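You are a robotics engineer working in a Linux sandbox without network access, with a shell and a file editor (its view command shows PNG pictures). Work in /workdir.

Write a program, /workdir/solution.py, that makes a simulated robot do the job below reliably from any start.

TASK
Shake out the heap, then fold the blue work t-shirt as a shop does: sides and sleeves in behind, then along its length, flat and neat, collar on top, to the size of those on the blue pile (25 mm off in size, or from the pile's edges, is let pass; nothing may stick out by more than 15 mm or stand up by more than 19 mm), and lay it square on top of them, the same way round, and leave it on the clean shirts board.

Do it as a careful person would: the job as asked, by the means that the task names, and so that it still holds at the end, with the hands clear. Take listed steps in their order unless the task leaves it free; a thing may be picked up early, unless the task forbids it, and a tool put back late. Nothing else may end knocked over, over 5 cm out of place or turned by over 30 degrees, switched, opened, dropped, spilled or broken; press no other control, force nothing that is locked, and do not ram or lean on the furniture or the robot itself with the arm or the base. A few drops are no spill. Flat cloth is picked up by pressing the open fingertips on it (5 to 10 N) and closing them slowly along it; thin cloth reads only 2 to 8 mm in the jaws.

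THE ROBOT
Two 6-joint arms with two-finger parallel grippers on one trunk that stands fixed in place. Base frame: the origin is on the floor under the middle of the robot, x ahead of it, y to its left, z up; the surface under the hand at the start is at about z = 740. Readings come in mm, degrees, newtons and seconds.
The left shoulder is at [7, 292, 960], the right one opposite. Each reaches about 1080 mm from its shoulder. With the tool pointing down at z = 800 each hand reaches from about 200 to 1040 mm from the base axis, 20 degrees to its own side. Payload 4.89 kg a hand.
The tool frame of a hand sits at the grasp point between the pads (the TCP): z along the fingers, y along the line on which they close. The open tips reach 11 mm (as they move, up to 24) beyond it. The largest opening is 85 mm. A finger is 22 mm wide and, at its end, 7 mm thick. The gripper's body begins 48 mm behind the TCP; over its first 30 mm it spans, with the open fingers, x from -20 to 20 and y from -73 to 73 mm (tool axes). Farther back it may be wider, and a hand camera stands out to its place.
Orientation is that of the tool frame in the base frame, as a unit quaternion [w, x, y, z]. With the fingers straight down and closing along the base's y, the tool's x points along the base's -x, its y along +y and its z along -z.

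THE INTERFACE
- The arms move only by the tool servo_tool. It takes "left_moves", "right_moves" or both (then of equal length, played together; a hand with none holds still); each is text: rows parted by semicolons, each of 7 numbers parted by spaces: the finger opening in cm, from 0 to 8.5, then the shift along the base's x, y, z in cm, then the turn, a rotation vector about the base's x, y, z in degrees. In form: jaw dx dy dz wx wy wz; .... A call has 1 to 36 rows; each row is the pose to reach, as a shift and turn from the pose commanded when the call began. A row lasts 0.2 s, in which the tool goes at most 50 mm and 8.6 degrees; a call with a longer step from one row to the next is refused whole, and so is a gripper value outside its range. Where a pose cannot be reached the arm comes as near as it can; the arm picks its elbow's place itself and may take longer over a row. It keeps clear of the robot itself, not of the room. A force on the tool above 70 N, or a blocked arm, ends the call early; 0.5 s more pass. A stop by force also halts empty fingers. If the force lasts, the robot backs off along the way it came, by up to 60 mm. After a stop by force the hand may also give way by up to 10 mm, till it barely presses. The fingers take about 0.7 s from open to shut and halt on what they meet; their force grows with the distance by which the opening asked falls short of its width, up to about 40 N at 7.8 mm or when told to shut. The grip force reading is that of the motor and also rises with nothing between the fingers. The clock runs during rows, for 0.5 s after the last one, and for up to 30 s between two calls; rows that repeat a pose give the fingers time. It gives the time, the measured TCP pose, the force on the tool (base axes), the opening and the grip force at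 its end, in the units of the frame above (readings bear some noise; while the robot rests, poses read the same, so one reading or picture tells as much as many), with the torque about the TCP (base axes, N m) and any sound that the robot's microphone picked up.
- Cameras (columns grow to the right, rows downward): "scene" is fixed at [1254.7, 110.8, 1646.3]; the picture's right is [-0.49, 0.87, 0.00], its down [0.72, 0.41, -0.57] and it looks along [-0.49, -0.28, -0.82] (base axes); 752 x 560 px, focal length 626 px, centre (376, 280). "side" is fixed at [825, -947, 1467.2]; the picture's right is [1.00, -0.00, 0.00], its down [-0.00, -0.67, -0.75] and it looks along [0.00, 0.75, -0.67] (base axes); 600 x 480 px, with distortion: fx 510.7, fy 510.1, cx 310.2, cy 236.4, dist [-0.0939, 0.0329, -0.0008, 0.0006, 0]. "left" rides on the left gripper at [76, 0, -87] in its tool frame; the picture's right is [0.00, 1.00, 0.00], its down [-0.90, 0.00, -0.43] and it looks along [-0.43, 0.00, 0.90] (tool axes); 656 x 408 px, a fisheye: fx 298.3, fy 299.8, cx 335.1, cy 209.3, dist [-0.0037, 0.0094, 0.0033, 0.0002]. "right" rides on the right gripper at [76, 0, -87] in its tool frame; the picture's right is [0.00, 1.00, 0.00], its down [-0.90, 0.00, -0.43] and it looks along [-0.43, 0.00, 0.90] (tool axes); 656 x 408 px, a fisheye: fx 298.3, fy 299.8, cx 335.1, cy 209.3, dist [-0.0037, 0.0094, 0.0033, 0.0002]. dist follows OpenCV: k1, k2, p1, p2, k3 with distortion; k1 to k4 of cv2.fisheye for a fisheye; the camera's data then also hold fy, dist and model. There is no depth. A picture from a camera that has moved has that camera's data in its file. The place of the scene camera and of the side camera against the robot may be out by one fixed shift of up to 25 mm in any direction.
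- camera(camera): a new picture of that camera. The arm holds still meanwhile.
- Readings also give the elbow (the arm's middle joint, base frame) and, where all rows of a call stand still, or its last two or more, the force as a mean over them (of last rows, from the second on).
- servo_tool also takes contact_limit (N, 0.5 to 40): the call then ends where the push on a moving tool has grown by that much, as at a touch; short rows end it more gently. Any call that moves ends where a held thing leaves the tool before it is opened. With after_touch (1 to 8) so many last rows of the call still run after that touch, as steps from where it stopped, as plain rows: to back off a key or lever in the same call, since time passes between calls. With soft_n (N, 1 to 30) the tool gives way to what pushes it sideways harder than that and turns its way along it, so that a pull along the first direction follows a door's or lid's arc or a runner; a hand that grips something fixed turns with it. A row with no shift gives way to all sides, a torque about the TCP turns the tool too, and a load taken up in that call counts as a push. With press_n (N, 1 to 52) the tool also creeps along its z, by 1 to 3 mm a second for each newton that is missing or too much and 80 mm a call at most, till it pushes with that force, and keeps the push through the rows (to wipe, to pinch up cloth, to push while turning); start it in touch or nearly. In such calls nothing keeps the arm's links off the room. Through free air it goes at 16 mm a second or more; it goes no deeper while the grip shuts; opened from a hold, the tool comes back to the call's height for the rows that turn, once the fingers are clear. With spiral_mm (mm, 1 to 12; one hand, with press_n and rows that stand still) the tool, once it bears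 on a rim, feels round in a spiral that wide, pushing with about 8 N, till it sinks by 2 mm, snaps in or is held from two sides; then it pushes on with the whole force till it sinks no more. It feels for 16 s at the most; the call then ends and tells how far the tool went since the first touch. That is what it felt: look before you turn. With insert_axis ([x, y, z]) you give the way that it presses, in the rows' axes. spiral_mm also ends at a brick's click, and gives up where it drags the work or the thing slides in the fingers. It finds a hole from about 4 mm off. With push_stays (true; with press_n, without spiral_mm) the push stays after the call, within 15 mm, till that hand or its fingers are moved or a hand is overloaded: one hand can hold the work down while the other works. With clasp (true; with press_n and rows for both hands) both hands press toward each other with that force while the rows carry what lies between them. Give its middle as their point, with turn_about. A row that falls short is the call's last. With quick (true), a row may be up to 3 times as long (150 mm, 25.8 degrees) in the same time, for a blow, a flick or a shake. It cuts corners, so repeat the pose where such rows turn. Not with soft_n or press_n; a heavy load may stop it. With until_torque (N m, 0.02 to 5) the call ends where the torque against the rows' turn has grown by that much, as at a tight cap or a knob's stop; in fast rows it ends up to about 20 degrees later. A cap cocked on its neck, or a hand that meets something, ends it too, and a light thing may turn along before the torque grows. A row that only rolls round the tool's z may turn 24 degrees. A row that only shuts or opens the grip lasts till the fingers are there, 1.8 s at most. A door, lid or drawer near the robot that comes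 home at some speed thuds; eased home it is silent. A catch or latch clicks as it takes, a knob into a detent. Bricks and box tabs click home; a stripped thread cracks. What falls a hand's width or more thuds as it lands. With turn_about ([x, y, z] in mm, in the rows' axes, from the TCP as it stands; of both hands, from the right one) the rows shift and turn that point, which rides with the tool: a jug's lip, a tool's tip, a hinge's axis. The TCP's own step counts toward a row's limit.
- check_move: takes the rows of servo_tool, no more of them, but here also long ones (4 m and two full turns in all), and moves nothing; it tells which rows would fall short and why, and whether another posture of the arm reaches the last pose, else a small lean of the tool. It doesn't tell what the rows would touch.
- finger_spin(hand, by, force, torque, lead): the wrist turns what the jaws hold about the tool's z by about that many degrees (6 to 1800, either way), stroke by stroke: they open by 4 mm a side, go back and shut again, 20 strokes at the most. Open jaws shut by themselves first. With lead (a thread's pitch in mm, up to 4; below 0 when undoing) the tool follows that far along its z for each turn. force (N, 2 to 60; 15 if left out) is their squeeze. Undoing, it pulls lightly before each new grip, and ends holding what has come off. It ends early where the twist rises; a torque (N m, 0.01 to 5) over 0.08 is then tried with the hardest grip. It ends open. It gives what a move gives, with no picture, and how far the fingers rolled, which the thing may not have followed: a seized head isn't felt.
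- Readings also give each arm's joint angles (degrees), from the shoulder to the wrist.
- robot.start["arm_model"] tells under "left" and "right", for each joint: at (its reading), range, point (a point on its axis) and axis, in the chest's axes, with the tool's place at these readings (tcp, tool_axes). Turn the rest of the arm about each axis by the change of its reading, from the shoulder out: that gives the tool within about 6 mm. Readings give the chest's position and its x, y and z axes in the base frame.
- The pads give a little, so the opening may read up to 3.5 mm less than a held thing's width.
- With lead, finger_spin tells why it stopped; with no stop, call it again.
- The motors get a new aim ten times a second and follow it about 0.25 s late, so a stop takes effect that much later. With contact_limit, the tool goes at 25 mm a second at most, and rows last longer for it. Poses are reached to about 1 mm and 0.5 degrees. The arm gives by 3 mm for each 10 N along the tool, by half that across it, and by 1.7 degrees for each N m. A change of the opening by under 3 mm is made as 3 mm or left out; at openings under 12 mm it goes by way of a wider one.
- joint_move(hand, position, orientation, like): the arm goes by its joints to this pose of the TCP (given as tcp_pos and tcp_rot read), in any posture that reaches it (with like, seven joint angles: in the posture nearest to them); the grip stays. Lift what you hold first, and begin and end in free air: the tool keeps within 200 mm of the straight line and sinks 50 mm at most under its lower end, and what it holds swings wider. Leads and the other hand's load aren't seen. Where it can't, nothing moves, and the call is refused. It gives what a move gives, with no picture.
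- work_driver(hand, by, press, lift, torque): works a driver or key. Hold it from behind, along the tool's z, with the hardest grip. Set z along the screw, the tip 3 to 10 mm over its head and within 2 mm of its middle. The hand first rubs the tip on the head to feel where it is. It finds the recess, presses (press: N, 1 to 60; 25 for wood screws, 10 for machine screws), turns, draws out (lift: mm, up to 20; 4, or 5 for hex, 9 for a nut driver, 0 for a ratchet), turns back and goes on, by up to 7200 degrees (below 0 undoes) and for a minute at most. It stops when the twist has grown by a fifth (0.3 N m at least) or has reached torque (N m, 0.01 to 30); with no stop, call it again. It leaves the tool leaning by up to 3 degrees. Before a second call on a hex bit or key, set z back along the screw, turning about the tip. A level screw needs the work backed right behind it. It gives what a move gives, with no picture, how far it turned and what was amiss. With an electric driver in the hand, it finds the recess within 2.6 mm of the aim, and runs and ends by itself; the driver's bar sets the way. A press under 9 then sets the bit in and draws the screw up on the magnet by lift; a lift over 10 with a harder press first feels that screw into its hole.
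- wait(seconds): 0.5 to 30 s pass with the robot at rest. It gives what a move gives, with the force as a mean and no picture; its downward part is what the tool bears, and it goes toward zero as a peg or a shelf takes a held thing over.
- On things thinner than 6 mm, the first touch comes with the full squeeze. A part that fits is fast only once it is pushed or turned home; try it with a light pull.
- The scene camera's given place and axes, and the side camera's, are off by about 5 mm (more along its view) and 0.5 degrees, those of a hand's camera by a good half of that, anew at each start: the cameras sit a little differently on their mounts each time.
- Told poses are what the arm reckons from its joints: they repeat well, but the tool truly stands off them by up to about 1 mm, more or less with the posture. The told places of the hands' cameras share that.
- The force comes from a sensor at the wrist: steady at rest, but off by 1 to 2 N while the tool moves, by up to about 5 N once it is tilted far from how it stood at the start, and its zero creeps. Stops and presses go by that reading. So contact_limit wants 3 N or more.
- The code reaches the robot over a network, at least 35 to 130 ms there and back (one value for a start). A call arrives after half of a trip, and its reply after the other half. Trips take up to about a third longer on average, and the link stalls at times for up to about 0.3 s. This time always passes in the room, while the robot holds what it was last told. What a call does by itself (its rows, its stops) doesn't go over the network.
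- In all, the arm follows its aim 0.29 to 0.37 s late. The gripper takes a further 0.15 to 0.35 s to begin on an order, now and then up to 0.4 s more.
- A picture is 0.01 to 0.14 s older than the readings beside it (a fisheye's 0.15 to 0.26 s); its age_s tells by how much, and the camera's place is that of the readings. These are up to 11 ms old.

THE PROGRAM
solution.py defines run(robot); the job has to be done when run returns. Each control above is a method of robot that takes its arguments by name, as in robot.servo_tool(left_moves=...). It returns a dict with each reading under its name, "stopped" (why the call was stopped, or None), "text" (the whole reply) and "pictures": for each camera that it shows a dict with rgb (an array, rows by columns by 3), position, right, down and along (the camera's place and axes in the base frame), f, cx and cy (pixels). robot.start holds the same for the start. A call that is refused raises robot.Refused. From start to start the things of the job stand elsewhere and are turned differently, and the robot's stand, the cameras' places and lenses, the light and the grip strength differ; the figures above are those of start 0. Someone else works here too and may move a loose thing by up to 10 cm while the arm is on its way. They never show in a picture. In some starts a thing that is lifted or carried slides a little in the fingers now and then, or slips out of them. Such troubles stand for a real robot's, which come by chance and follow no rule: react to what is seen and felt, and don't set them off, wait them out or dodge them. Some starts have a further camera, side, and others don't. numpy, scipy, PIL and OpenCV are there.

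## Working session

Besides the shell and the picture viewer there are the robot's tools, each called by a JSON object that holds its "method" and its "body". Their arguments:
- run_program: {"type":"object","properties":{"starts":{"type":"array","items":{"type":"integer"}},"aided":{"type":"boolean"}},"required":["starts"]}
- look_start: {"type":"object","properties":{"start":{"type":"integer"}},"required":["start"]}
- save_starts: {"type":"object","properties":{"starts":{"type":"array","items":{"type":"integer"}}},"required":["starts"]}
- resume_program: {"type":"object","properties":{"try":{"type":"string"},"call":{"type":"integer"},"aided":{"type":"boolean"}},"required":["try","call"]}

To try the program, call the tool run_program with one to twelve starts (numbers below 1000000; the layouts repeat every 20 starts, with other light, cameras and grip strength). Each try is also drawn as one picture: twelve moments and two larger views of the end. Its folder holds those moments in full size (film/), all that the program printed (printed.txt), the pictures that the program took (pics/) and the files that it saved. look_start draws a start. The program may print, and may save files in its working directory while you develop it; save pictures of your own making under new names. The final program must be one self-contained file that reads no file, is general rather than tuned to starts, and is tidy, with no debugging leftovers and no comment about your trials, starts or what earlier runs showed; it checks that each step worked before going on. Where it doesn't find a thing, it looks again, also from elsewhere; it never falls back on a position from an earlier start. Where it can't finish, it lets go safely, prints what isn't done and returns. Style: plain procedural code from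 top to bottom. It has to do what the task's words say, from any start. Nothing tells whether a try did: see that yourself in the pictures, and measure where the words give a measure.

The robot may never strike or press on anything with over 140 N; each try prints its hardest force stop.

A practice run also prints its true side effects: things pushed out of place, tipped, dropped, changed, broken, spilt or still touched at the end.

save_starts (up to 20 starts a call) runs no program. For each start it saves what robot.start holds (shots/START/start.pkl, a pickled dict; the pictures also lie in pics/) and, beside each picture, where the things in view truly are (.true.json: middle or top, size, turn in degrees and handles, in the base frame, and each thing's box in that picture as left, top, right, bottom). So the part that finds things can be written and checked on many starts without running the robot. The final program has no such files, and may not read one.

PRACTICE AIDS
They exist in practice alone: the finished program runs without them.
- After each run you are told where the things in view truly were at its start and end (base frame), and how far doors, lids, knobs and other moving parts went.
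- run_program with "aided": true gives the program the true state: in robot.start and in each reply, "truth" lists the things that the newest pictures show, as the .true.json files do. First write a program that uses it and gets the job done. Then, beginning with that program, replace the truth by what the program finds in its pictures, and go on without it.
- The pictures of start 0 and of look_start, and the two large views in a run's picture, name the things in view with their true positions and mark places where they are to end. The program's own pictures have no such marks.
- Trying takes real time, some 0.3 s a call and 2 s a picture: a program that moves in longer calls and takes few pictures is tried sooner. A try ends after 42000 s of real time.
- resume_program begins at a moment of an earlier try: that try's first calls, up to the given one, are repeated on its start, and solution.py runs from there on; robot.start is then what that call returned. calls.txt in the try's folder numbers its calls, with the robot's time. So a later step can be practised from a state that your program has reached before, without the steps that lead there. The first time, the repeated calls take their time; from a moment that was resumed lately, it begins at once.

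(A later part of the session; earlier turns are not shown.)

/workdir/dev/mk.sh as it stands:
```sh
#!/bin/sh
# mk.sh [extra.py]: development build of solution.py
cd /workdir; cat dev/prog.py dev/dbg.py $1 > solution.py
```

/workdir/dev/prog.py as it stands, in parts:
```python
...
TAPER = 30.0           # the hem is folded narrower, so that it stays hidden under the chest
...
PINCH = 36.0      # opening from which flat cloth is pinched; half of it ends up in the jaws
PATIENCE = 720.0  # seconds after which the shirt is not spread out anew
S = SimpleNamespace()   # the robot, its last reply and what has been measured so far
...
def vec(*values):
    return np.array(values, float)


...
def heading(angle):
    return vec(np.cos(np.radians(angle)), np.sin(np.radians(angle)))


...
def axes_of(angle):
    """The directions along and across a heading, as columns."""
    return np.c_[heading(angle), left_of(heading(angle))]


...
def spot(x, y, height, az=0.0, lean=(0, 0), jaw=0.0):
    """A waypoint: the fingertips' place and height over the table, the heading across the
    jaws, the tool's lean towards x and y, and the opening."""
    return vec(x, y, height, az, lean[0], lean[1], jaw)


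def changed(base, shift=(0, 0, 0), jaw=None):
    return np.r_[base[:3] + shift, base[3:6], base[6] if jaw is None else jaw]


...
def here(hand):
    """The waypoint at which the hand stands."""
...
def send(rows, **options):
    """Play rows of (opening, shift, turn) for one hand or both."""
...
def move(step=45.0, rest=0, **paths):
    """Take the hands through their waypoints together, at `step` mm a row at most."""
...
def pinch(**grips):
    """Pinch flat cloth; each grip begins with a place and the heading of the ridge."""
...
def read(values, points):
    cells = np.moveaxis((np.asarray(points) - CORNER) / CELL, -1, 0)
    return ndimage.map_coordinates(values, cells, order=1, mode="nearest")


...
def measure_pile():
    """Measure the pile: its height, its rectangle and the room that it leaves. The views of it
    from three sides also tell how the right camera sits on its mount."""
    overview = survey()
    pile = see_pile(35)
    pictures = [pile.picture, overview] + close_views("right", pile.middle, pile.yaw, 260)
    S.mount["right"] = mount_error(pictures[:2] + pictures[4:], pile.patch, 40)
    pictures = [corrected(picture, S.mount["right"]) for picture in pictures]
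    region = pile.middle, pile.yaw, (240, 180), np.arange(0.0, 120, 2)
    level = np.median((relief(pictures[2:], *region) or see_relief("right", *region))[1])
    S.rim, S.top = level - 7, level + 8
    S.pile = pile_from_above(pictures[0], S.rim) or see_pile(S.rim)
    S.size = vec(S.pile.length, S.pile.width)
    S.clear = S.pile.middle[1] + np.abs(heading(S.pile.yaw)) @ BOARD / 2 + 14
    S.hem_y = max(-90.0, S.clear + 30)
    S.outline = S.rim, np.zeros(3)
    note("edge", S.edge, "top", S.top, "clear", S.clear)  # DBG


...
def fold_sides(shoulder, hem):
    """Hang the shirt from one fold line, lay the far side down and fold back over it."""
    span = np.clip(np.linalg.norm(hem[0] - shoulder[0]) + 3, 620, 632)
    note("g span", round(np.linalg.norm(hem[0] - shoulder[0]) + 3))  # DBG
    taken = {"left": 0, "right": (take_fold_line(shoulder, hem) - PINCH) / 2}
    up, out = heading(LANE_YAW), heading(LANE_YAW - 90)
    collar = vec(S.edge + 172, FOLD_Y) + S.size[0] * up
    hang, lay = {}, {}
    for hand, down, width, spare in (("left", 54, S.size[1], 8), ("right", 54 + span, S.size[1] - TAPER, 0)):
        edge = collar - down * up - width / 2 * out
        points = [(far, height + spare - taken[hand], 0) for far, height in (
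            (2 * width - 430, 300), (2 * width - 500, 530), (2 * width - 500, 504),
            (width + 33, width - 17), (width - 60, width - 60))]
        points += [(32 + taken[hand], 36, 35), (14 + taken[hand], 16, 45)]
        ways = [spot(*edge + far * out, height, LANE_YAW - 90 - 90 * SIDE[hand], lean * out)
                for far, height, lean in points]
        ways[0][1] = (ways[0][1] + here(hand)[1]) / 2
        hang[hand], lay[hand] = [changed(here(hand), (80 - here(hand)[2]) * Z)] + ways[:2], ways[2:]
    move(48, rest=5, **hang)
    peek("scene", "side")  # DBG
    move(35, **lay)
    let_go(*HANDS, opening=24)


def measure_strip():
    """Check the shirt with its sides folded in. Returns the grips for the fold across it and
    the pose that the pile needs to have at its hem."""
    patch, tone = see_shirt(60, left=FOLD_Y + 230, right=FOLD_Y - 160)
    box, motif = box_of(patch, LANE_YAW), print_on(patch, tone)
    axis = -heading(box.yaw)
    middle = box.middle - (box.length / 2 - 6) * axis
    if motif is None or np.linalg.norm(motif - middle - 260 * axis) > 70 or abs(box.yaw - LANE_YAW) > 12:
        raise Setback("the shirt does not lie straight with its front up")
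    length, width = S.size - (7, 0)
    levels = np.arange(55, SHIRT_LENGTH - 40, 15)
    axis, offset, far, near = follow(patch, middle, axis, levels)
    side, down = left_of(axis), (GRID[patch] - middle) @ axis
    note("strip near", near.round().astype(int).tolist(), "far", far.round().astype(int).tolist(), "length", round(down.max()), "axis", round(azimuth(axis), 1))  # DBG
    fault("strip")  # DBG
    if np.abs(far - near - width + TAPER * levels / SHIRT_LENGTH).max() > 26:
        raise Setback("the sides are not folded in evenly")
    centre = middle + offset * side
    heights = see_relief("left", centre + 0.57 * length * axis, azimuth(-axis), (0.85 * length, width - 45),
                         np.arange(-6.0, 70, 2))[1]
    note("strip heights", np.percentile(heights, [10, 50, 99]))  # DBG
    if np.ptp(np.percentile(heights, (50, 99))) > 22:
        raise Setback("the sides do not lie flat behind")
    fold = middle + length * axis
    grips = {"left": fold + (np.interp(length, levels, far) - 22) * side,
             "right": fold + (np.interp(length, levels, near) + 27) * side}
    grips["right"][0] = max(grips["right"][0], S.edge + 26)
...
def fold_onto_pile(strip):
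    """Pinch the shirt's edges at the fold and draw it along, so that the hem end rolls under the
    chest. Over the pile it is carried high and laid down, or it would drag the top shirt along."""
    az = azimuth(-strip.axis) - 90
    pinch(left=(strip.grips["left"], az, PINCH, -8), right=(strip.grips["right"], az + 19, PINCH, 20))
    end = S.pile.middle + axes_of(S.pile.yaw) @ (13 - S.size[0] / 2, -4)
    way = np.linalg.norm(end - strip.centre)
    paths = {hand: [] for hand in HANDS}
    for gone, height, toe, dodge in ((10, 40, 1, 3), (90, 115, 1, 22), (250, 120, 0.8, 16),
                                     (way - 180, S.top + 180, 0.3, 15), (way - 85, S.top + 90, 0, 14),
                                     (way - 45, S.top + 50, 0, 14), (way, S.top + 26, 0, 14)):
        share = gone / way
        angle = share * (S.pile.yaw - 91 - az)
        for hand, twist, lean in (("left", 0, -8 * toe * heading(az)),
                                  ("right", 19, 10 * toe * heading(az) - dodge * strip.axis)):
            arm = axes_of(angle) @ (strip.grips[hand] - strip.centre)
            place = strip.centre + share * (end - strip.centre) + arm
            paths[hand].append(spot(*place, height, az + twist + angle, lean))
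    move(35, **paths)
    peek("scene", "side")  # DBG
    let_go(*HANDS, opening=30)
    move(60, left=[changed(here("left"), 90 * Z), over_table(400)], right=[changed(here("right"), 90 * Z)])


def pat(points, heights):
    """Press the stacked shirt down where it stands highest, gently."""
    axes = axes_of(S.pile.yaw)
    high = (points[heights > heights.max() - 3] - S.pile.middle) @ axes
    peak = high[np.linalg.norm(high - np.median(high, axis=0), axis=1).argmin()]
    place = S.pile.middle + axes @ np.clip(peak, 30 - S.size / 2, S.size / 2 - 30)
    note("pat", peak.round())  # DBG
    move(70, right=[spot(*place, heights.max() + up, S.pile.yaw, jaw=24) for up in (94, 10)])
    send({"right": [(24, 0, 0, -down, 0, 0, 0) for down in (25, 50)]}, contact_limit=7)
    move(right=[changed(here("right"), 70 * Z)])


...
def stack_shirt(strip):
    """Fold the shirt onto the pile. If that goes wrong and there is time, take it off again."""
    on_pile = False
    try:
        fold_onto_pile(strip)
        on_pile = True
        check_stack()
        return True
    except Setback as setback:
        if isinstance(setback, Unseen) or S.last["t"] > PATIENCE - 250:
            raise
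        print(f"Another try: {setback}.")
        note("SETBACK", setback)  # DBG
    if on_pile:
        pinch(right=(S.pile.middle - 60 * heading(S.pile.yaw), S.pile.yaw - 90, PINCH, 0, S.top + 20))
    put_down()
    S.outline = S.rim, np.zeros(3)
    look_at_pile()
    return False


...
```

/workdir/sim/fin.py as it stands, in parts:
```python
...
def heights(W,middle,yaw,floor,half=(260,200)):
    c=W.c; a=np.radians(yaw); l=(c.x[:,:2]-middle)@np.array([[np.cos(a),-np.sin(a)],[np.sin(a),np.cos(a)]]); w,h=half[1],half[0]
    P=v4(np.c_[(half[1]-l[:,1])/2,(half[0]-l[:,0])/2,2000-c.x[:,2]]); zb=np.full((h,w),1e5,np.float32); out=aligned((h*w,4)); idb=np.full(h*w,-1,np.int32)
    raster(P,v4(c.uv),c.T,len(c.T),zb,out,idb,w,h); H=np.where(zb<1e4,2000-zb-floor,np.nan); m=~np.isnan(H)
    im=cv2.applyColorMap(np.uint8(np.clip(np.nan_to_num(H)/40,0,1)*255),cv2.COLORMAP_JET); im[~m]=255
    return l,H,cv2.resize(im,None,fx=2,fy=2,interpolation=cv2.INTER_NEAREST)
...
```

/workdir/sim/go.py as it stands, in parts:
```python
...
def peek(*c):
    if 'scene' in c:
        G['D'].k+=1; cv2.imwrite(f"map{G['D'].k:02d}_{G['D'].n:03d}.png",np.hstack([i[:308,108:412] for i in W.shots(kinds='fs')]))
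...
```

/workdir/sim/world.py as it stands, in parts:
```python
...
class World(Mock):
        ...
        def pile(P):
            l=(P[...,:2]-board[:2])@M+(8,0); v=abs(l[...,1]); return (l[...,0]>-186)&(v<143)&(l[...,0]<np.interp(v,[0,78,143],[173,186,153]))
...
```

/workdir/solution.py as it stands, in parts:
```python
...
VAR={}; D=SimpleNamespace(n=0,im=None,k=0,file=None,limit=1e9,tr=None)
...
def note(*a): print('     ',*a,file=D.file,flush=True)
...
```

```bash
cd /workdir; python3 - <<'E'
import re
p='dev/prog.py'; s=open(p).read()
def rep(a,b):
    global s
    assert s.count(a)==1,(a,s.count(a)); s=s.replace(a,b)
rep('''    for hand, down, width, spare in (("left", 54, S.size[1], 8), ("right", 54 + span, S.size[1] - TAPER, 0)):''',
    '''    for hand, down, width, spare in (("left", 54, S.chest, 8), ("right", 54 + span, S.chest - TAPER, 0)):''')
rep('''    S.size = vec(S.pile.length, S.pile.width)
''','''    S.size = vec(S.pile.length, S.pile.width)
    S.chest = S.pile.width + TAPER / 5
''')
rep('''    length, width = S.size - (7, 0)
''','''    length, width = S.size[0] - 7, S.chest
''')
rep('''(0.85 * length, width - 45)''','''(0.85 * length, width - 50)''')
rep('''(13 - S.size[0] / 2, -4)''','''(12 - S.size[0] / 2, -2)''')
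rep('''def pat(points, heights):
    """Press the stacked shirt down where it stands highest, gently."""
    axes = axes_of(S.pile.yaw)
    high = (points[heights > heights.max() - 3] - S.pile.middle) @ axes
    peak = high[np.linalg.norm(high - np.median(high, axis=0), axis=1).argmin()]
    place = S.pile.middle + axes @ np.clip(peak, 30 - S.size / 2, S.size / 2 - 30)
    note("pat", peak.round())  # DBG
    move(70, right=[spot(*place, heights.max() + up, S.pile.yaw, jaw=24) for up in (94, 10)])
    send({"right": [(24, 0, 0, -down, 0, 0, 0) for down in (25, 50)]}, contact_limit=7)
    move(right=[changed(here("right"), 70 * Z)])
''','''def pat(along, across):
    """Press the stacked shirt down gently, this far from the pile's middle."""
    place = S.pile.middle + axes_of(S.pile.yaw) @ np.clip((along, across), 28 - S.size / 2, S.size / 2 - 28)
    note("pat", np.round([along, across]))  # DBG
    move(70, right=[spot(*place, S.top + up, S.pile.yaw, jaw=24) for up in (95, 55)])
    send({"right": [(24, 0, 0, -down, 0, 0, 0) for down in (30, 60)]}, contact_limit=7)
    move(right=[changed(here("right"), 70 * Z)])
''')
rep('''        pat(points, heights)
''','''        high = (points[heights > heights.max() - 3] - pile.middle) @ axes_of(pile.yaw)
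        pat(*high[np.linalg.norm(high - np.median(high, axis=0), axis=1).argmin()])
''')
rep('''        pinch(right=(S.pile.middle - 60 * heading(S.pile.yaw), S.pile.yaw - 90, PINCH, 0, S.top + 20))
''','''        collar = S.pile.middle + (S.size[0] / 2 - 42) * heading(S.pile.yaw)
        pinch(right=(collar, S.pile.yaw, PINCH, 0, S.top + 8))
''')
open(p,'w').write(s)
E
cat > dev/x13.py <<'E'
def variant(k):
    v=dict(real=3.9*3600,seq=['S1','S2','S3'][k%3])
    if k in (403,406,410,419): v['fault']='stack'
    return v
def pat2(mode,along,across):
    place = S.pile.middle + axes_of(S.pile.yaw) @ (along,across)
    az,jaw=(S.pile.yaw-90,36) if mode in 'cd' else (S.pile.yaw,24)
    move(70, right=[spot(*place, S.top + up, az, jaw=jaw) for up in (95, 55)])
    send({"right": [(jaw, 0, 0, -down, 0, 0, 0) for down in (30, 60)]}, contact_limit=7)
    if mode in 'bd': send({"right": [(jaw, 0, 0, 0, 0, 0, 0)]*12}, press_n=15)
    move(right=[changed(here("right"), 70 * Z)])
    note('trial',mode,along,across); peek('scene')
plain_check=check_stack
def check_stack():
    global PATIENCE
    peek('scene'); t=S.last['t']
    seq={'S1':[('a',-158,115),('a',-113,115),('a',-135,70),('a',-68,115),('b',-158,115),('b',-113,115)],
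         'S2':[('c',-140,120),('c',-140,92),('c',-65,120),('a',-135,60),('d',-140,120),('d',-140,92)],
         'S3':[('b',-158,115),('b',-113,115),('b',-135,70),('b',-68,115),('c',-140,120)]}[VAR['seq']]
    if not VAR.get('done'):
        for s in seq: pat2(*s)
    VAR['done']=1; PATIENCE=max(PATIENCE,S.last['t']+330)
    plain_check()
E
sh dev/mk.sh dev/x13.py; python3 -m py_compile solution.py; sed -n 1,60p sim/go.py
```

```text
"""go.py layout cfg from VAR: dry run of the development build; from = heapN | flat | back | strip"""
import sys; sys.path.insert(0,'/workdir/sim'); from fin import *; from cfg import CFG; import glob
k=int(sys.argv[1]); cfg=CFG.get(sys.argv[2],{}); frm=sys.argv[3]; var=eval(sys.argv[4]) if len(sys.argv)>4 else {}
tag=os.environ.get('TAG','p'); d=f'/tmp/w/{tag}_start{k}'; os.system(f'rm -rf {d}'); os.makedirs(d); os.chdir(d); t0=time.time()
W=World(k,**cfg); W.ims=[]
if frm.startswith('heap'): W.c.x[:]=np.load(f'/workdir/sim/heap1_{frm[4:]}.npy')
else: W.c.flat((850,640),-90,face=-1 if frm=='back' else 1)
G={}; exec(open('/workdir/dev/prog.py').read()+open('/workdir/dev/dbg.py').read(),G); S=G['S']
G['variant']=lambda k:{'limit':400,**var}
def peek(*c):
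    if 'scene' in c:
        G['D'].k+=1; cv2.imwrite(f"map{G['D'].k:02d}_{G['D'].n:03d}.png",np.hstack([i[:308,108:412] for i in W.shots(kinds='fs')]))
G['peek']=peek
def relief(pictures,middle,yaw,size,levels):
    l,H,im=heights(W,middle,yaw,740,(int(size[0]/2),int(size[1]/2))); a=np.radians(yaw)
    i,j=np.mgrid[:H.shape[0],:H.shape[1]]; u,v=size[0]/2-2*i,size[1]/2-2*j
    P=middle+u[...,None]*np.array([np.cos(a),np.sin(a)])+v[...,None]*np.array([-np.sin(a),np.cos(a)])
    b=np.radians(W.board[2]); q=(P-W.board[:2])@np.array([[np.cos(b),-np.sin(b)],[np.sin(b),np.cos(b)]])
    H=np.where(np.isnan(H),np.where((abs(q)<(186,143)).all(-1),48.,np.nan),H); G['chart'](H); ok=~np.isnan(H)
    return P[ok],(H[ok] if np.nanmedian(H)>40 else np.minimum(H[ok],20))
G['relief']=relief
mp=G['measure_pile']
G['mount_error']=lambda *a:np.zeros(6)
G['clasp']=lambda w:True
def mp2():
    mp(); S.top=48.; S.rim=41.
    S.outline=41.,np.zeros(3)
    if not frm.startswith('heap'): W.c.flat((850,S.hem_y+670),-90,face=-1 if frm=='back' else 1); W.still=0; W.wait(.5)
G['measure_pile']=mp2
nb=G['nudge_board']
def nb2(d):
    a=np.radians(W.board[2]); W.board[0]+=d*np.cos(a); W.board[1]+=d*np.sin(a); nb(d)
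G['nudge_board']=nb2
tf=G['take_fold_line']
def tf2(s,h):
    pn=G['pinch']; n=[var.get('miss',0)]
    def p2(**g):
        W.catch=1 if n[0]>0 else 9; n[0]-=1; pn(**g); W.catch=9
    G['pinch']=p2
    try: return tf(s,h)
    finally: G['pinch']=pn
G['take_fold_line']=tf2
if 'forks' in var:
    fo=G['fold_onto_pile']
    def fo2(strip):
        kids=[]
        for i,v in enumerate(var['forks']):
            if len(kids)==2: os.wait(); kids.pop()
            pid=os.fork()
            if pid==0:
                G['VAR'].update(v); G['peek']=lambda *c:0; W.every=.6; W.film=[]; W.tf=W.t; fo(strip); W.ims=[]; score(W,S,str(v)); cv2.imwrite(f'/tmp/w/fork{i}.png',W.ims[-1])
                side=view((1900,-0,900),(700,0,850),f=900,w=800,h=260); cv2.imwrite(f'/tmp/w/side{i}.png',np.vstack([W.draw(side,f)[:,:,::-1] for f in W.film[11:21:2]])); os._exit(0)
            kids.append(pid)
        for _ in kids: os.wait()
        mont([f'/tmp/w/fork{i}.png' for i in range(len(var['forks']))],'/workdir/v/forks.png',3,640); mont([f'/tmp/w/side{i}.png' for i in range(len(var['forks']))],'/workdir/v/sides.png',3,640); os._exit(0)
    G['fold_onto_pile']=fo2
G['run'](W)
P=W.c.x[:,:3].astype(float); a=np.radians(W.board[2]); l=(P[:,:2]-W.board[:2])@np.array([[np.cos(a),-np.sin(a)],[np.sin(a),np.cos(a)]])+(8,0)
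print('t',round(W.t),'board',np.round(W.board),'along',l[:,0].min().round(),l[:,0].max().round(),'across',l[:,1].min().round(),l[:,1].max().round(),'top',P[:,2].max().round(),'real',round(time.time()-t0))
mont(sorted(glob.glob('map*.png'))[3:],f'/workdir/v/{tag}.png',5,400)
```

```bash
cd /workdir; sed -i "s#open('/workdir/dev/dbg.py').read(),G)#open('/workdir/dev/dbg.py').read()+(open(os.environ['X']).read() if 'X' in os.environ else ''),G)#" sim/go.py; X=/workdir/dev/x13.py TAG=p timeout 560 python3 -u sim/go.py 6 a flat "dict(limit=330,seq='S2',fault='stack')" 2>&1 | tail -8; grep -v -E "photo|^ +[TP] " /tmp/w/p_start6/log.txt | tail -70 | cut -c1-190
```

```text
clasp gaps [18.2, 13.8]
clasp gaps [19.2, 12.8]
WARN call 75 of 13 rows {('right', 'arms1-4'): (16, 9)} {'left': [880.0, 334.0, 768.0], 'right': [637.0, 362.0, 769.0]}
WARN call 78 of 28 rows {('right', 'arms1-4'): (26, 0)} {'left': [782.0, -340.0, 832.0], 'right': [561.0, -324.0, 837.0]}
Another try: forced stack.
clasp gaps [32.2, 23.8]
clasp gaps [28.6, 27.4]
t 332 board [ 923. -350.    9.] along -248.0 13.0 across 461.0 1105.0 top 1300.0 real 222
      pile 41 [ 918.9 -348.8] 9.1 392 291 None
164 [   94s t=227.0] spread_further>see_shirt>move {'quick': True} l:[605,450,440,0,20,0] F[0.0,0.0,0.0] w85.0 g0 r:[605,20,440,0,20,0] F[0.0,0.0,0.0] w85.0 g0
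      area 70775.0 front True looks 4
167 [   94s t=229.1] spread_further>grab_heap>move {'quick': True} l:[605,500,440,0,20,0] F[0.0,0.0,0.0] w85.0 g0 r:[750,199,75,42,3,3] F[0.0,0.0,0.0] w40.0 g0
168 [   94s t=230.6] spread_further>grab_heap>work_jaws  l:[605,500,440,0,20,0] F[0.0,0.0,0.0] w85.0 g0 r:[750,199,75,42,3,3] F[0.0,0.0,0.0] w0.0 g38
169 [   94s t=232.1] spread_further>grab_heap>move {'quick': True} l:[605,500,440,0,20,0] F[0.0,0.0,0.0] w85.0 g0 r:[750,199,45,42,3,3] F[0.0,0.0,0.0] w40.0 g0
170 [   98s t=233.6] spread_further>grab_heap>work_jaws  l:[605,500,440,0,20,0] F[0.0,0.0,0.0] w85.0 g0 r:[750,199,45,42,3,3] F[-0.0,0.1,-0.0] w3.0 g38
171 [  101s t=234.9] spread_further>shake_out>move {'quick': True} l:[605,500,440,0,20,0] F[0.0,0.0,0.0] w85.0 g0 r:[750,199,265,42,11,10] F[0.1,0.0,-1.2] w3.0 g38
172 [  109s t=237.2] shake_out>take_lowest>move {'quick': True} l:[690,170,310,-48,60,-67] F[0.0,0.0,0.0] w85.0 g0 r:[645,-100,730,45,28,15] F[-0.0,-0.1,-1.7] w3.0 g38
173 [  113s t=238.9] take_lowest>shake>shake {'quick': True} l:[690,170,310,-48,60,-67] F[0.0,0.0,0.0] w85.0 g0 r:[645,-100,730,45,28,15] F[-0.1,-0.1,-1.7] w3.0 g38
174 [  116s t=240.4] shake_out>take_lowest>move {'quick': True} l:[690,100,310,-48,60,-67] F[0.0,0.0,0.0] w85.0 g0 r:[645,-100,730,45,28,15] F[0.0,0.0,-1.7] w3.0 g38
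176 [  121s t=241.9] shake_out>take_lowest>move {'quick': True} l:[590,6,364,-35,74,-52] F[0.0,0.0,0.0] w85.0 g0 r:[645,-100,730,45,28,15] F[-0.0,-0.0,-1.7] w3.0 g38
      end [ 733.  -98. 1025.] share 1.02
178 [  126s t=243.6] shake_out>take_lowest>move  l:[749,-110,307,-35,74,-52] F[0.0,0.0,0.0] w85.0 g0 r:[645,-100,730,45,28,15] F[0.0,0.0,-1.7] w3.0 g38
179 [  131s t=245.1] shake_out>take_lowest>work_jaws  l:[749,-110,308,-35,74,-52] F[0.0,0.0,0.0] w0.0 g38 r:[645,-100,730,45,28,15] F[-0.0,-0.0,-1.7] w3.0 g38
180 [  135s t=246.8] shake_out>take_lowest>move  l:[593,-1,309,-35,74,-52] F[0.0,0.0,0.0] w85.0 g0 r:[645,-100,730,45,28,15] F[0.0,-0.0,-1.7] w3.0 g38
181 [  135s t=248.3] shake_out>take_lowest>move {'quick': True} l:[690,100,335,-48,60,-67] F[0.0,0.0,0.0] w85.0 g0 r:[645,-100,730,45,28,15] F[0.0,-0.0,-1.7] w3.0 g38
183 [  135s t=249.8] shake_out>take_lowest>move {'quick': True} l:[536,1,367,-35,74,-52] F[0.0,0.0,0.0] w85.0 g0 r:[645,-100,730,45,28,15] F[0.0,-0.0,-1.7] w3.0 g38
      end [ 664.  -46. 1029.] share 0.86
185 [  135s t=251.5] shake_out>take_lowest>move  l:[705,-74,321,-35,74,-52] F[0.0,0.0,0.0] w85.0 g0 r:[645,-100,730,45,28,15] F[0.0,-0.0,-1.7] w3.0 g38
186 [  139s t=253.0] shake_out>take_lowest>work_jaws  l:[705,-74,321,-35,74,-52] F[0.0,0.0,-0.0] w3.0 g38 r:[645,-100,730,45,28,15] F[-0.0,-0.0,-1.6] w3.0 g38
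      length 414
187 [  144s t=255.5] shake_out>hand_over>move {'quick': True} l:[645,100,640,-45,15,-8] F[-0.0,-0.1,-0.7] w3.0 g38 r:[645,-161,495,60,0,0] F[-0.0,0.0,-1.0] w3.0 g38
188 [  146s t=256.8] shake_out>hand_over>let_go  l:[645,100,640,-45,15,-8] F[0.0,-0.1,-1.6] w3.0 g38 r:[645,-161,565,60,0,0] F[-0.0,0.0,-0.0] w85.0 g0
189 [  148s t=258.5] shake_out>take_lowest>move {'quick': True} l:[645,100,930,-45,59,-32] F[-0.0,-0.1,-1.8] w3.0 g38 r:[690,-170,240,48,60,67] F[-0.0,0.0,-0.0] w85.0 g0
190 [  151s t=260.2] take_lowest>shake>shake {'quick': True} l:[645,100,930,-45,59,-32] F[-0.0,0.1,-1.7] w3.0 g38 r:[690,-170,240,48,60,67] F[-0.0,0.0,-0.0] w85.0 g0
191 [  154s t=262.1] shake_out>take_lowest>move {'quick': True} l:[645,100,930,-45,59,-32] F[0.0,0.0,-1.7] w3.0 g38 r:[690,-100,240,48,60,67] F[-0.0,0.0,-0.0] w85.0 g0
193 [  157s t=263.8] shake_out>take_lowest>move {'quick': True} l:[645,100,930,-45,59,-32] F[0.0,-0.0,-1.7] w3.0 g38 r:[517,1,246,35,74,52] F[-0.0,0.0,-0.0] w85.0 g0
      end [651.  64. 929.] share 0.91
195 [  160s t=265.3] shake_out>take_lowest>move  l:[645,100,930,-45,59,-32] F[-0.0,-0.0,-1.7] w3.0 g38 r:[668,75,211,35,74,52] F[-0.0,0.0,-0.0] w85.0 g0
196 [  162s t=266.8] shake_out>take_lowest>work_jaws  l:[645,100,930,-45,59,-32] F[-0.0,-0.0,-1.7] w3.0 g38 r:[668,75,211,35,74,52] F[0.0,0.0,0.0] w3.0 g38
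      length 720
197 [  166s t=269.7] shake_out>lay_down>move {'quick': True} l:[585,605,590,-90,0,0] F[0.0,-0.9,-0.9] w3.0 g38 r:[585,-90,590,90,2,1] F[-0.0,0.9,-0.8] w3.0 g38
198 [  168s t=271.4] lay_down>shake>shake {'quick': True} l:[585,605,590,-90,0,0] F[-0.0,-0.9,-0.8] w3.0 g38 r:[585,-90,590,90,2,1] F[0.0,0.9,-0.8] w3.0 g38
199 [  175s t=276.5] shake_out>lay_down>move  l:[1010,605,30,-90,12,2] F[-0.0,-0.1,-0.1] w3.0 g38 r:[1052,-90,30,90,32,11] F[-0.1,0.2,-0.1] w3.0 g38
200 [  177s t=277.8] spread_further>shake_out>let_go  l:[1000,603,74,-90,12,2] F[-0.0,-0.0,-0.0] w40.0 g0 r:[1052,-90,30,90,32,11] F[-0.1,0.2,-0.1] w3.0 g38
201 [  177s t=280.3] spread_further>see_shirt>move {'quick': True} l:[605,380,440,0,20,0] F[-0.0,-0.0,-0.0] w85.0 g0 r:[1052,-90,30,90,32,11] F[-0.1,0.2,-0.1] w3.0 g38
      collar [702. 490. -43.] error 0.59
      area 223775.0 front True looks 1
203 [  178s t=282.6] spread_further>pinch>move {'quick': True} l:[627,300,3,-43,0,0] F[-0.0,-0.0,-0.0] w36.0 g0 r:[1052,-90,30,90,32,11] F[-0.1,0.2,-0.1] w3.0 g38
204 [  180s t=284.3] spread_further>pinch>work_jaws {'press_n': 7} l:[627,300,3,-43,0,0] F[0.2,0.0,-0.1] w13.0 g0 r:[1052,-90,30,90,32,11] F[-0.1,0.2,-0.1] w3.0 g38
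205 [  182s t=286.2] fold_lengthwise>spread_further>pinch  l:[627,300,6,-43,0,0] F[0.2,0.0,-0.1] w3.0 g38 r:[1052,-90,30,90,32,11] F[-0.1,0.2,-0.1] w3.0 g38
206 [  186s t=289.5] spread_further>lay_down>move {'quick': True} l:[585,490,590,-90,0,0] F[-0.0,-0.7,-0.9] w3.0 g38 r:[585,-90,590,90,2,1] F[-0.0,0.7,-0.8] w3.0 g38
207 [  188s t=291.2] lay_down>shake>shake {'quick': True} l:[585,490,590,-90,0,0] F[-0.0,-0.7,-0.9] w3.0 g38 r:[585,-90,590,90,2,1] F[0.0,0.7,-0.8] w3.0 g38
208 [  194s t=296.3] spread_further>lay_down>move  l:[1010,490,30,-90,9,1] F[-0.1,-0.2,-0.2] w3.0 g38 r:[1052,-90,30,90,32,11] F[-0.1,0.2,-0.1] w3.0 g38
209 [  195s t=297.6] fold_lengthwise>spread_further>let_go  l:[1003,489,74,-90,9,1] F[0.0,0.0,0.0] w40.0 g0 r:[1028,-98,67,90,32,11] F[0.0,0.0,0.0] w40.0 g0
210 [  195s t=300.1] spread_further>see_shirt>move {'quick': True} l:[605,450,440,0,20,0] F[0.0,0.0,0.0] w85.0 g0 r:[605,20,440,0,20,0] F[0.0,0.0,0.0] w85.0 g0
      collar [843. 555. -88.] error 0.75
      area 287162.5 front False looks 2
      hem corner [ 640. -130.] [ 640. -130.] hem 4 side 95 from collar 715 flaw 6
213 [  196s t=302.4] spread_further>pinch>move {'quick': True} l:[655,477,3,-88,0,0] F[0.0,0.0,0.0] w36.0 g0 r:[658,-109,3,90,0,0] F[0.0,0.0,0.0] w36.0 g0
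214 [  197s t=304.1] spread_further>pinch>work_jaws {'press_n': 7} l:[655,477,3,-88,0,0] F[0.1,-0.1,-0.1] w13.0 g0 r:[658,-109,3,90,0,0] F[0.1,0.1,-0.1] w13.0 g0
215 [  199s t=306.0] fold_lengthwise>spread_further>pinch  l:[655,477,6,-88,0,0] F[0.1,-0.1,-0.1] w3.0 g38 r:[658,-109,6,90,0,0] F[0.2,0.1,-0.1] w3.0 g38
216 [  202s t=308.9] spread_further>lay_down>move {'quick': True} l:[585,510,590,-90,0,0] F[-0.0,-0.8,-1.0] w3.0 g38 r:[585,-90,590,90,2,1] F[0.0,0.8,-0.7] w3.0 g38
217 [  204s t=310.6] lay_down>shake>shake {'quick': True} l:[585,510,590,-90,0,0] F[0.0,-0.8,-1.0] w3.0 g38 r:[585,-90,590,90,2,1] F[0.0,0.8,-0.7] w3.0 g38
218 [  209s t=315.7] spread_further>lay_down>move  l:[1010,510,30,-90,9,1] F[-0.1,-0.4,-0.2] w3.0 g38 r:[1052,-90,30,90,32,11] F[-0.1,0.4,-0.1] w3.0 g38
219 [  210s t=317.0] fold_lengthwise>spread_further>let_go  l:[1003,509,74,-90,9,1] F[0.0,0.0,0.0] w40.0 g0 r:[1028,-98,67,90,32,11] F[0.0,0.0,0.0] w40.0 g0
220 [  210s t=319.5] spread_further>see_shirt>move {'quick': True} l:[605,450,440,0,20,0] F[0.0,0.0,0.0] w85.0 g0 r:[605,20,440,0,20,0] F[0.0,0.0,0.0] w85.0 g0
      collar [844. 575. -89.] error 0.94
      area 291575.0 front True looks 3
      hem corner [615. -75.] [614. -75.] hem -5 side 85 from collar 689 flaw 20
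      g span 585
223 [  211s t=321.8] p2>pinch>move {'quick': True} l:[692,515,3,-89,0,0] F[0.0,0.0,0.0] w36.0 g0 r:[722,-66,1,85,0,0] F[0.0,0.0,0.0] w54.0 g0
224 [  213s t=324.1] p2>pinch>work_jaws {'press_n': 7} l:[692,514,3,-89,0,0] F[0.0,-0.1,-0.1] w13.0 g0 r:[722,-66,1,85,0,0] F[0.1,0.1,-0.1] w13.0 g0
225 [  215s t=326.0] take_fold_line>p2>pinch  l:[692,514,6,-89,0,0] F[0.0,-0.1,-0.1] w3.0 g38 r:[722,-66,4,85,0,0] F[0.1,0.1,-0.1] w3.0 g38
226 [  217s t=327.5] tf2>take_fold_line>move  l:[692,514,6,-89,0,0] F[0.0,-0.1,-0.1] w3.0 g38 r:[722,-66,74,85,0,0] F[0.2,0.3,-0.3] w3.0 g38
      under 0.0 [0. 0. 0. 0.]
228 [  221s t=331.8] fold_lengthwise>fold_sides>move  l:[750,697,538,-98,11,4] F[-0.2,-1.0,-0.9] w3.0 g38 r:[619,89,521,82,8,8] F[0.2,1.0,-0.8] w3.0 g38
      time limit
      end 08:04:49 cpu 221.4
```

{"method": "run_program", "body": {"starts": [402,403,406,409,410,412,413,414,416,417,418,419], "aided": true}}

```text
start 402: the program ran to its end; ended at 371 s after 188 calls; force stops 0; side effects: none; picture: runs/017_start402/film.png
truly, at the start (base frame, mm): clean shirts board top [898.0, -384.0, 781.0], turned -74.0 degrees; blue work t-shirt middle [823.0, 37.0, 784.0], its own corners (two of the hem, then the upper outer ends) [[917.0, 45.0, 743.0], [813.0, 19.0, 742.0], [904.0, 162.0, 752.0], [892.0, -22.0, 741.0]], the middle of its top edge [714.0, 69.0, 744.0], 12% lying open
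truly, at the end (base frame, mm): clean shirts board top [897.0, -384.0, 781.0], turned -74.0 degrees; blue work t-shirt middle [884.0, -393.0, 800.0], its own corners (two of the hem, then the upper outer ends) [[951.0, -242.0, 800.0], [1019.0, -402.0, 797.0], [937.0, -362.0, 794.0], [986.0, -416.0, 803.0]], the middle of its top edge [1063.0, -349.0, 790.0], 31% lying open; folded work t-shirt middle [888.0, -383.0, 778.0], turned -73.0 degrees; folded work t-shirt middle [903.0, -385.0, 758.0], turned -76.0 degrees; clean shirts board middle [897.0, -384.0, 744.0], turned -74.0 degrees
The shirt lies folded on the pile.

start 403: the program ran to its end; ended at 566 s after 286 calls; force stops 0; side effects: work tee is still touched; picture: runs/017_start403/film.png
truly, at the start (base frame, mm): clean shirts board top [909.0, -339.0, 781.0], turned -74.0 degrees; blue work t-shirt middle [823.0, 37.0, 784.0], its own corners (two of the hem, then the upper outer ends) [[917.0, 45.0, 743.0], [813.0, 19.0, 742.0], [904.0, 162.0, 752.0], [892.0, -22.0, 741.0]], the middle of its top edge [714.0, 69.0, 744.0], 12% lying open; folded work t-shirt middle [900.0, -337.0, 778.0], turned -73.0 degrees; folded work t-shirt middle [915.0, -340.0, 758.0], turned -75.0 degrees
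truly, at the end (base frame, mm): clean shirts board top [911.0, -334.0, 781.0], turned -70.0 degrees; blue work t-shirt middle [847.0, 242.0, 745.0], its own corners (two of the hem, then the upper outer ends) [[1048.0, -122.0, 785.0], [628.0, -102.0, 746.0], [579.0, 446.0, 684.0], [852.0, 381.0, 754.0]], the middle of its top edge [902.0, 544.0, 742.0], 78% lying open; clean shirts board middle [911.0, -334.0, 744.0], turned -70.0 degrees; folded work t-shirt middle [899.0, -338.0, 778.0], turned -73.0 degrees; folded work t-shirt middle [914.0, -341.0, 758.0], turned -75.0 degrees
Another try: forced stack.

start 406: the program ran to its end; ended at 579 s after 273 calls; force stops 0; side effects: work tee is still touched; picture: runs/017_start406/film.png
truly, at the start (base frame, mm): clean shirts board top [923.0, -352.0, 781.0], turned -81.0 degrees; blue work t-shirt middle [807.0, 83.0, 784.0], its own corners (two of the hem, then the upper outer ends) [[713.0, 75.0, 743.0], [817.0, 101.0, 742.0], [726.0, -42.0, 752.0], [738.0, 142.0, 741.0]], the middle of its top edge [916.0, 51.0, 744.0], 12% lying open; folded work t-shirt middle [914.0, -349.0, 778.0], turned -80.0 degrees; folded work t-shirt middle [930.0, -345.0, 758.0], turned -83.0 degrees; clean shirts board middle [923.0, -352.0, 744.0], turned -81.0 degrees
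truly, at the end (base frame, mm): clean shirts board top [918.0, -349.0, 781.0], turned -81.0 degrees; blue work t-shirt middle [662.0, 81.0, 1314.0], its own corners (two of the hem, then the upper outer ends) [[733.0, 69.0, 968.0], [706.0, 137.0, 1197.0], [643.0, 117.0, 1623.0], [645.0, 54.0, 1022.0]], the middle of its top edge [680.0, 151.0, 1335.0], 7% lying open
Another try: forced stack.

start 409: the program ran to its end; ended at 462 s after 224 calls; force stops 0; side effects: none; picture: runs/017_start409/film.png
truly, at the start (base frame, mm): clean shirts board top [919.0, -438.0, 781.0], turned -102.0 degrees; blue work t-shirt middle [807.0, 83.0, 784.0], its own corners (two of the hem, then the upper outer ends) [[713.0, 75.0, 743.0], [817.0, 101.0, 742.0], [726.0, -42.0, 752.0], [738.0, 142.0, 741.0]], the middle of its top edge [916.0, 51.0, 744.0], 12% lying open
truly, at the end (base frame, mm): clean shirts board top [917.0, -428.0, 781.0], turned -100.0 degrees; blue work t-shirt middle [888.0, -427.0, 800.0], its own corners (two of the hem, then the upper outer ends) [[1028.0, -396.0, 794.0], [1014.0, -487.0, 799.0], [953.0, -387.0, 797.0], [954.0, -509.0, 813.0]], the middle of its top edge [1067.0, -477.0, 790.0], 29% lying open; folded work t-shirt middle [909.0, -423.0, 778.0], turned -99.0 degrees; folded work t-shirt middle [924.0, -434.0, 758.0], turned -102.0 degrees; clean shirts board middle [917.0, -428.0, 744.0], turned -100.0 degrees
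Another try: the right hand lost the cloth.
The shirt lies folded on the pile.

start 410: the program ran to its end; ended at 553 s after 263 calls; force stops 0; side effects: work tee is still touched; picture: runs/017_start410/film.png
truly, at the start (base frame, mm): clean shirts board top [920.0, -336.0, 781.0], turned -85.0 degrees; blue work t-shirt middle [823.0, 37.0, 784.0], its own corners (two of the hem, then the upper outer ends) [[917.0, 45.0, 743.0], [813.0, 19.0, 742.0], [904.0, 162.0, 752.0], [892.0, -22.0, 741.0]], the middle of its top edge [714.0, 69.0, 744.0], 12% lying open
truly, at the end (base frame, mm): clean shirts board top [917.0, -335.0, 781.0], turned -85.0 degrees; blue work t-shirt middle [591.0, 261.0, 1113.0], its own corners (two of the hem, then the upper outer ends) [[594.0, -99.0, 887.0], [579.0, -106.0, 1320.0], [564.0, 448.0, 1174.0], [606.0, 436.0, 789.0]], the middle of its top edge [592.0, 560.0, 1141.0], 9% lying open
Another try: forced stack.

start 412: the simulator could not run this start; take another

start 413: the program ran to its end; ended at 413 s after 214 calls; force stops 0; side effects: none; picture: runs/017_start413/film.png
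truly, at the start (base frame, mm): clean shirts board top [887.0, -447.0, 781.0], turned -99.0 degrees; blue work t-shirt middle [823.0, 37.0, 784.0], its own corners (two of the hem, then the upper outer ends) [[917.0, 45.0, 743.0], [813.0, 19.0, 742.0], [904.0, 162.0, 752.0], [892.0, -22.0, 741.0]], the middle of its top edge [714.0, 69.0, 744.0], 12% lying open; folded work t-shirt middle [880.0, -442.0, 778.0], turned -98.0 degrees; folded work t-shirt middle [895.0, -454.0, 758.0], turned -100.0 degrees; clean shirts board middle [887.0, -447.0, 744.0], turned -99.0 degrees
truly, at the end (base frame, mm): clean shirts board top [883.0, -438.0, 781.0], turned -97.0 degrees; blue work t-shirt middle [866.0, -429.0, 799.0], its own corners (two of the hem, then the upper outer ends) [[992.0, -385.0, 794.0], [990.0, -507.0, 800.0], [940.0, -408.0, 793.0], [933.0, -491.0, 804.0]], the middle of its top edge [1058.0, -443.0, 785.0], 31% lying open; folded work t-shirt middle [866.0, -433.0, 778.0], turned -97.0 degrees; folded work t-shirt middle [891.0, -448.0, 758.0], turned -98.0 degrees; clean shirts board middle [883.0, -438.0, 744.0], turned -97.0 degrees
The shirt lies folded on the pile.

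start 414: the program ran to its end; ended at 377 s after 184 calls; force stops 0; side effects: none; picture: runs/017_start414/film.png
truly, at the start (base frame, mm): clean shirts board top [877.0, -425.0, 781.0], turned -105.0 degrees; blue work t-shirt middle [823.0, 37.0, 784.0], its own corners (two of the hem, then the upper outer ends) [[917.0, 45.0, 743.0], [813.0, 19.0, 742.0], [904.0, 162.0, 752.0], [892.0, -22.0, 741.0]], the middle of its top edge [714.0, 69.0, 744.0], 12% lying open; folded work t-shirt middle [870.0, -419.0, 778.0], turned -103.0 degrees; folded work t-shirt middle [883.0, -426.0, 758.0], turned -106.0 degrees; clean shirts board middle [877.0, -425.0, 744.0], turned -105.0 degrees
truly, at the end (base frame, mm): clean shirts board top [877.0, -424.0, 781.0], turned -104.0 degrees; blue work t-shirt middle [851.0, -408.0, 800.0], its own corners (two of the hem, then the upper outer ends) [[975.0, -401.0, 796.0], [973.0, -480.0, 797.0], [927.0, -358.0, 798.0], [922.0, -491.0, 812.0]], the middle of its top edge [1036.0, -460.0, 790.0], 30% lying open; folded work t-shirt middle [870.0, -418.0, 778.0], turned -103.0 degrees; folded work t-shirt middle [883.0, -425.0, 758.0], turned -106.0 degrees; clean shirts board middle [877.0, -424.0, 744.0], turned -104.0 degrees
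The shirt lies folded on the pile.

start 416: the program ran to its end; ended at 340 s after 167 calls; force stops 0; side effects: none; picture: runs/017_start416/film.png
truly, at the start (base frame, mm): clean shirts board top [865.0, -338.0, 781.0], turned -101.0 degrees; blue work t-shirt middle [823.0, 37.0, 784.0], its own corners (two of the hem, then the upper outer ends) [[917.0, 45.0, 743.0], [813.0, 19.0, 742.0], [904.0, 162.0, 752.0], [892.0, -22.0, 741.0]], the middle of its top edge [714.0, 69.0, 744.0], 12% lying open; folded work t-shirt middle [858.0, -332.0, 778.0], turned -100.0 degrees; folded work t-shirt middle [872.0, -343.0, 758.0], turned -102.0 degrees
truly, at the end (base frame, mm): clean shirts board top [859.0, -336.0, 781.0], turned -100.0 degrees; blue work t-shirt middle [835.0, -337.0, 800.0], its own corners (two of the hem, then the upper outer ends) [[958.0, -300.0, 794.0], [925.0, -424.0, 798.0], [909.0, -300.0, 797.0], [909.0, -409.0, 805.0]], the middle of its top edge [1027.0, -382.0, 781.0], 31% lying open; folded work t-shirt middle [842.0, -328.0, 778.0], turned -103.0 degrees; folded work t-shirt middle [867.0, -342.0, 758.0], turned -102.0 degrees; clean shirts board middle [859.0, -336.0, 744.0], turned -100.0 degrees
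The shirt lies folded on the pile.

start 417: the program ran to its end; ended at 386 s after 184 calls; force stops 0; side effects: none; picture: runs/017_start417/film.png
truly, at the start (base frame, mm): clean shirts board top [915.0, -398.0, 781.0], turned -100.0 degrees; blue work t-shirt middle [823.0, 37.0, 784.0], its own corners (two of the hem, then the upper outer ends) [[917.0, 45.0, 743.0], [813.0, 19.0, 742.0], [904.0, 162.0, 752.0], [892.0, -22.0, 741.0]], the middle of its top edge [714.0, 69.0, 744.0], 12% lying open
truly, at the end (base frame, mm): clean shirts board top [916.0, -397.0, 781.0], turned -100.0 degrees; blue work t-shirt middle [887.0, -394.0, 800.0], its own corners (two of the hem, then the upper outer ends) [[1024.0, -354.0, 794.0], [1022.0, -431.0, 798.0], [949.0, -375.0, 793.0], [954.0, -466.0, 804.0]], the middle of its top edge [1063.0, -448.0, 790.0], 30% lying open; folded work t-shirt middle [908.0, -392.0, 778.0], turned -98.0 degrees; folded work t-shirt middle [923.0, -404.0, 758.0], turned -101.0 degrees; clean shirts board middle [916.0, -397.0, 744.0], turned -100.0 degrees
The shirt lies folded on the pile.

start 418: the program ran to its end; ended at 432 s after 212 calls; force stops 0; side effects: none; picture: runs/017_start418/film.png
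truly, at the start (base frame, mm): clean shirts board top [908.0, -352.0, 781.0], turned -92.0 degrees; blue work t-shirt middle [807.0, 83.0, 784.0], its own corners (two of the hem, then the upper outer ends) [[713.0, 75.0, 743.0], [817.0, 101.0, 742.0], [726.0, -42.0, 752.0], [738.0, 142.0, 741.0]], the middle of its top edge [916.0, 51.0, 744.0], 12% lying open
truly, at the end (base frame, mm): clean shirts board top [908.0, -350.0, 781.0], turned -91.0 degrees; blue work t-shirt middle [882.0, -348.0, 800.0], its own corners (two of the hem, then the upper outer ends) [[1032.0, -296.0, 792.0], [1026.0, -378.0, 798.0], [940.0, -300.0, 798.0], [951.0, -420.0, 807.0]], the middle of its top edge [1058.0, -356.0, 790.0], 28% lying open; folded work t-shirt middle [901.0, -346.0, 778.0], turned -90.0 degrees; folded work t-shirt middle [918.0, -354.0, 758.0], turned -93.0 degrees; clean shirts board middle [908.0, -350.0, 744.0], turned -91.0 degrees
The shirt lies folded on the pile.

start 419: the program ran to its end; ended at 610 s after 285 calls; force stops 0; side effects: work tee is still touched; picture: runs/017_start419/film.png
truly, at the start (base frame, mm): clean shirts board top [895.0, -391.0, 781.0], turned -105.0 degrees; blue work t-shirt middle [807.0, 83.0, 784.0], its own corners (two of the hem, then the upper outer ends) [[713.0, 75.0, 743.0], [817.0, 101.0, 742.0], [726.0, -42.0, 752.0], [738.0, 142.0, 741.0]], the middle of its top edge [916.0, 51.0, 744.0], 12% lying open; folded work t-shirt middle [888.0, -385.0, 778.0], turned -104.0 degrees; folded work t-shirt middle [901.0, -391.0, 758.0], turned -106.0 degrees; clean shirts board middle [895.0, -391.0, 744.0], turned -105.0 degrees
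truly, at the end (base frame, mm): clean shirts board top [895.0, -390.0, 781.0], turned -105.0 degrees; blue work t-shirt middle [657.0, -84.0, 1228.0], its own corners (two of the hem, then the upper outer ends) [[686.0, -149.0, 1047.0], [761.0, -41.0, 1064.0], [619.0, -58.0, 1108.0], [547.0, -74.0, 1131.0]], the middle of its top edge [708.0, -13.0, 1152.0], 12% lying open
Another try: forced stack.
```

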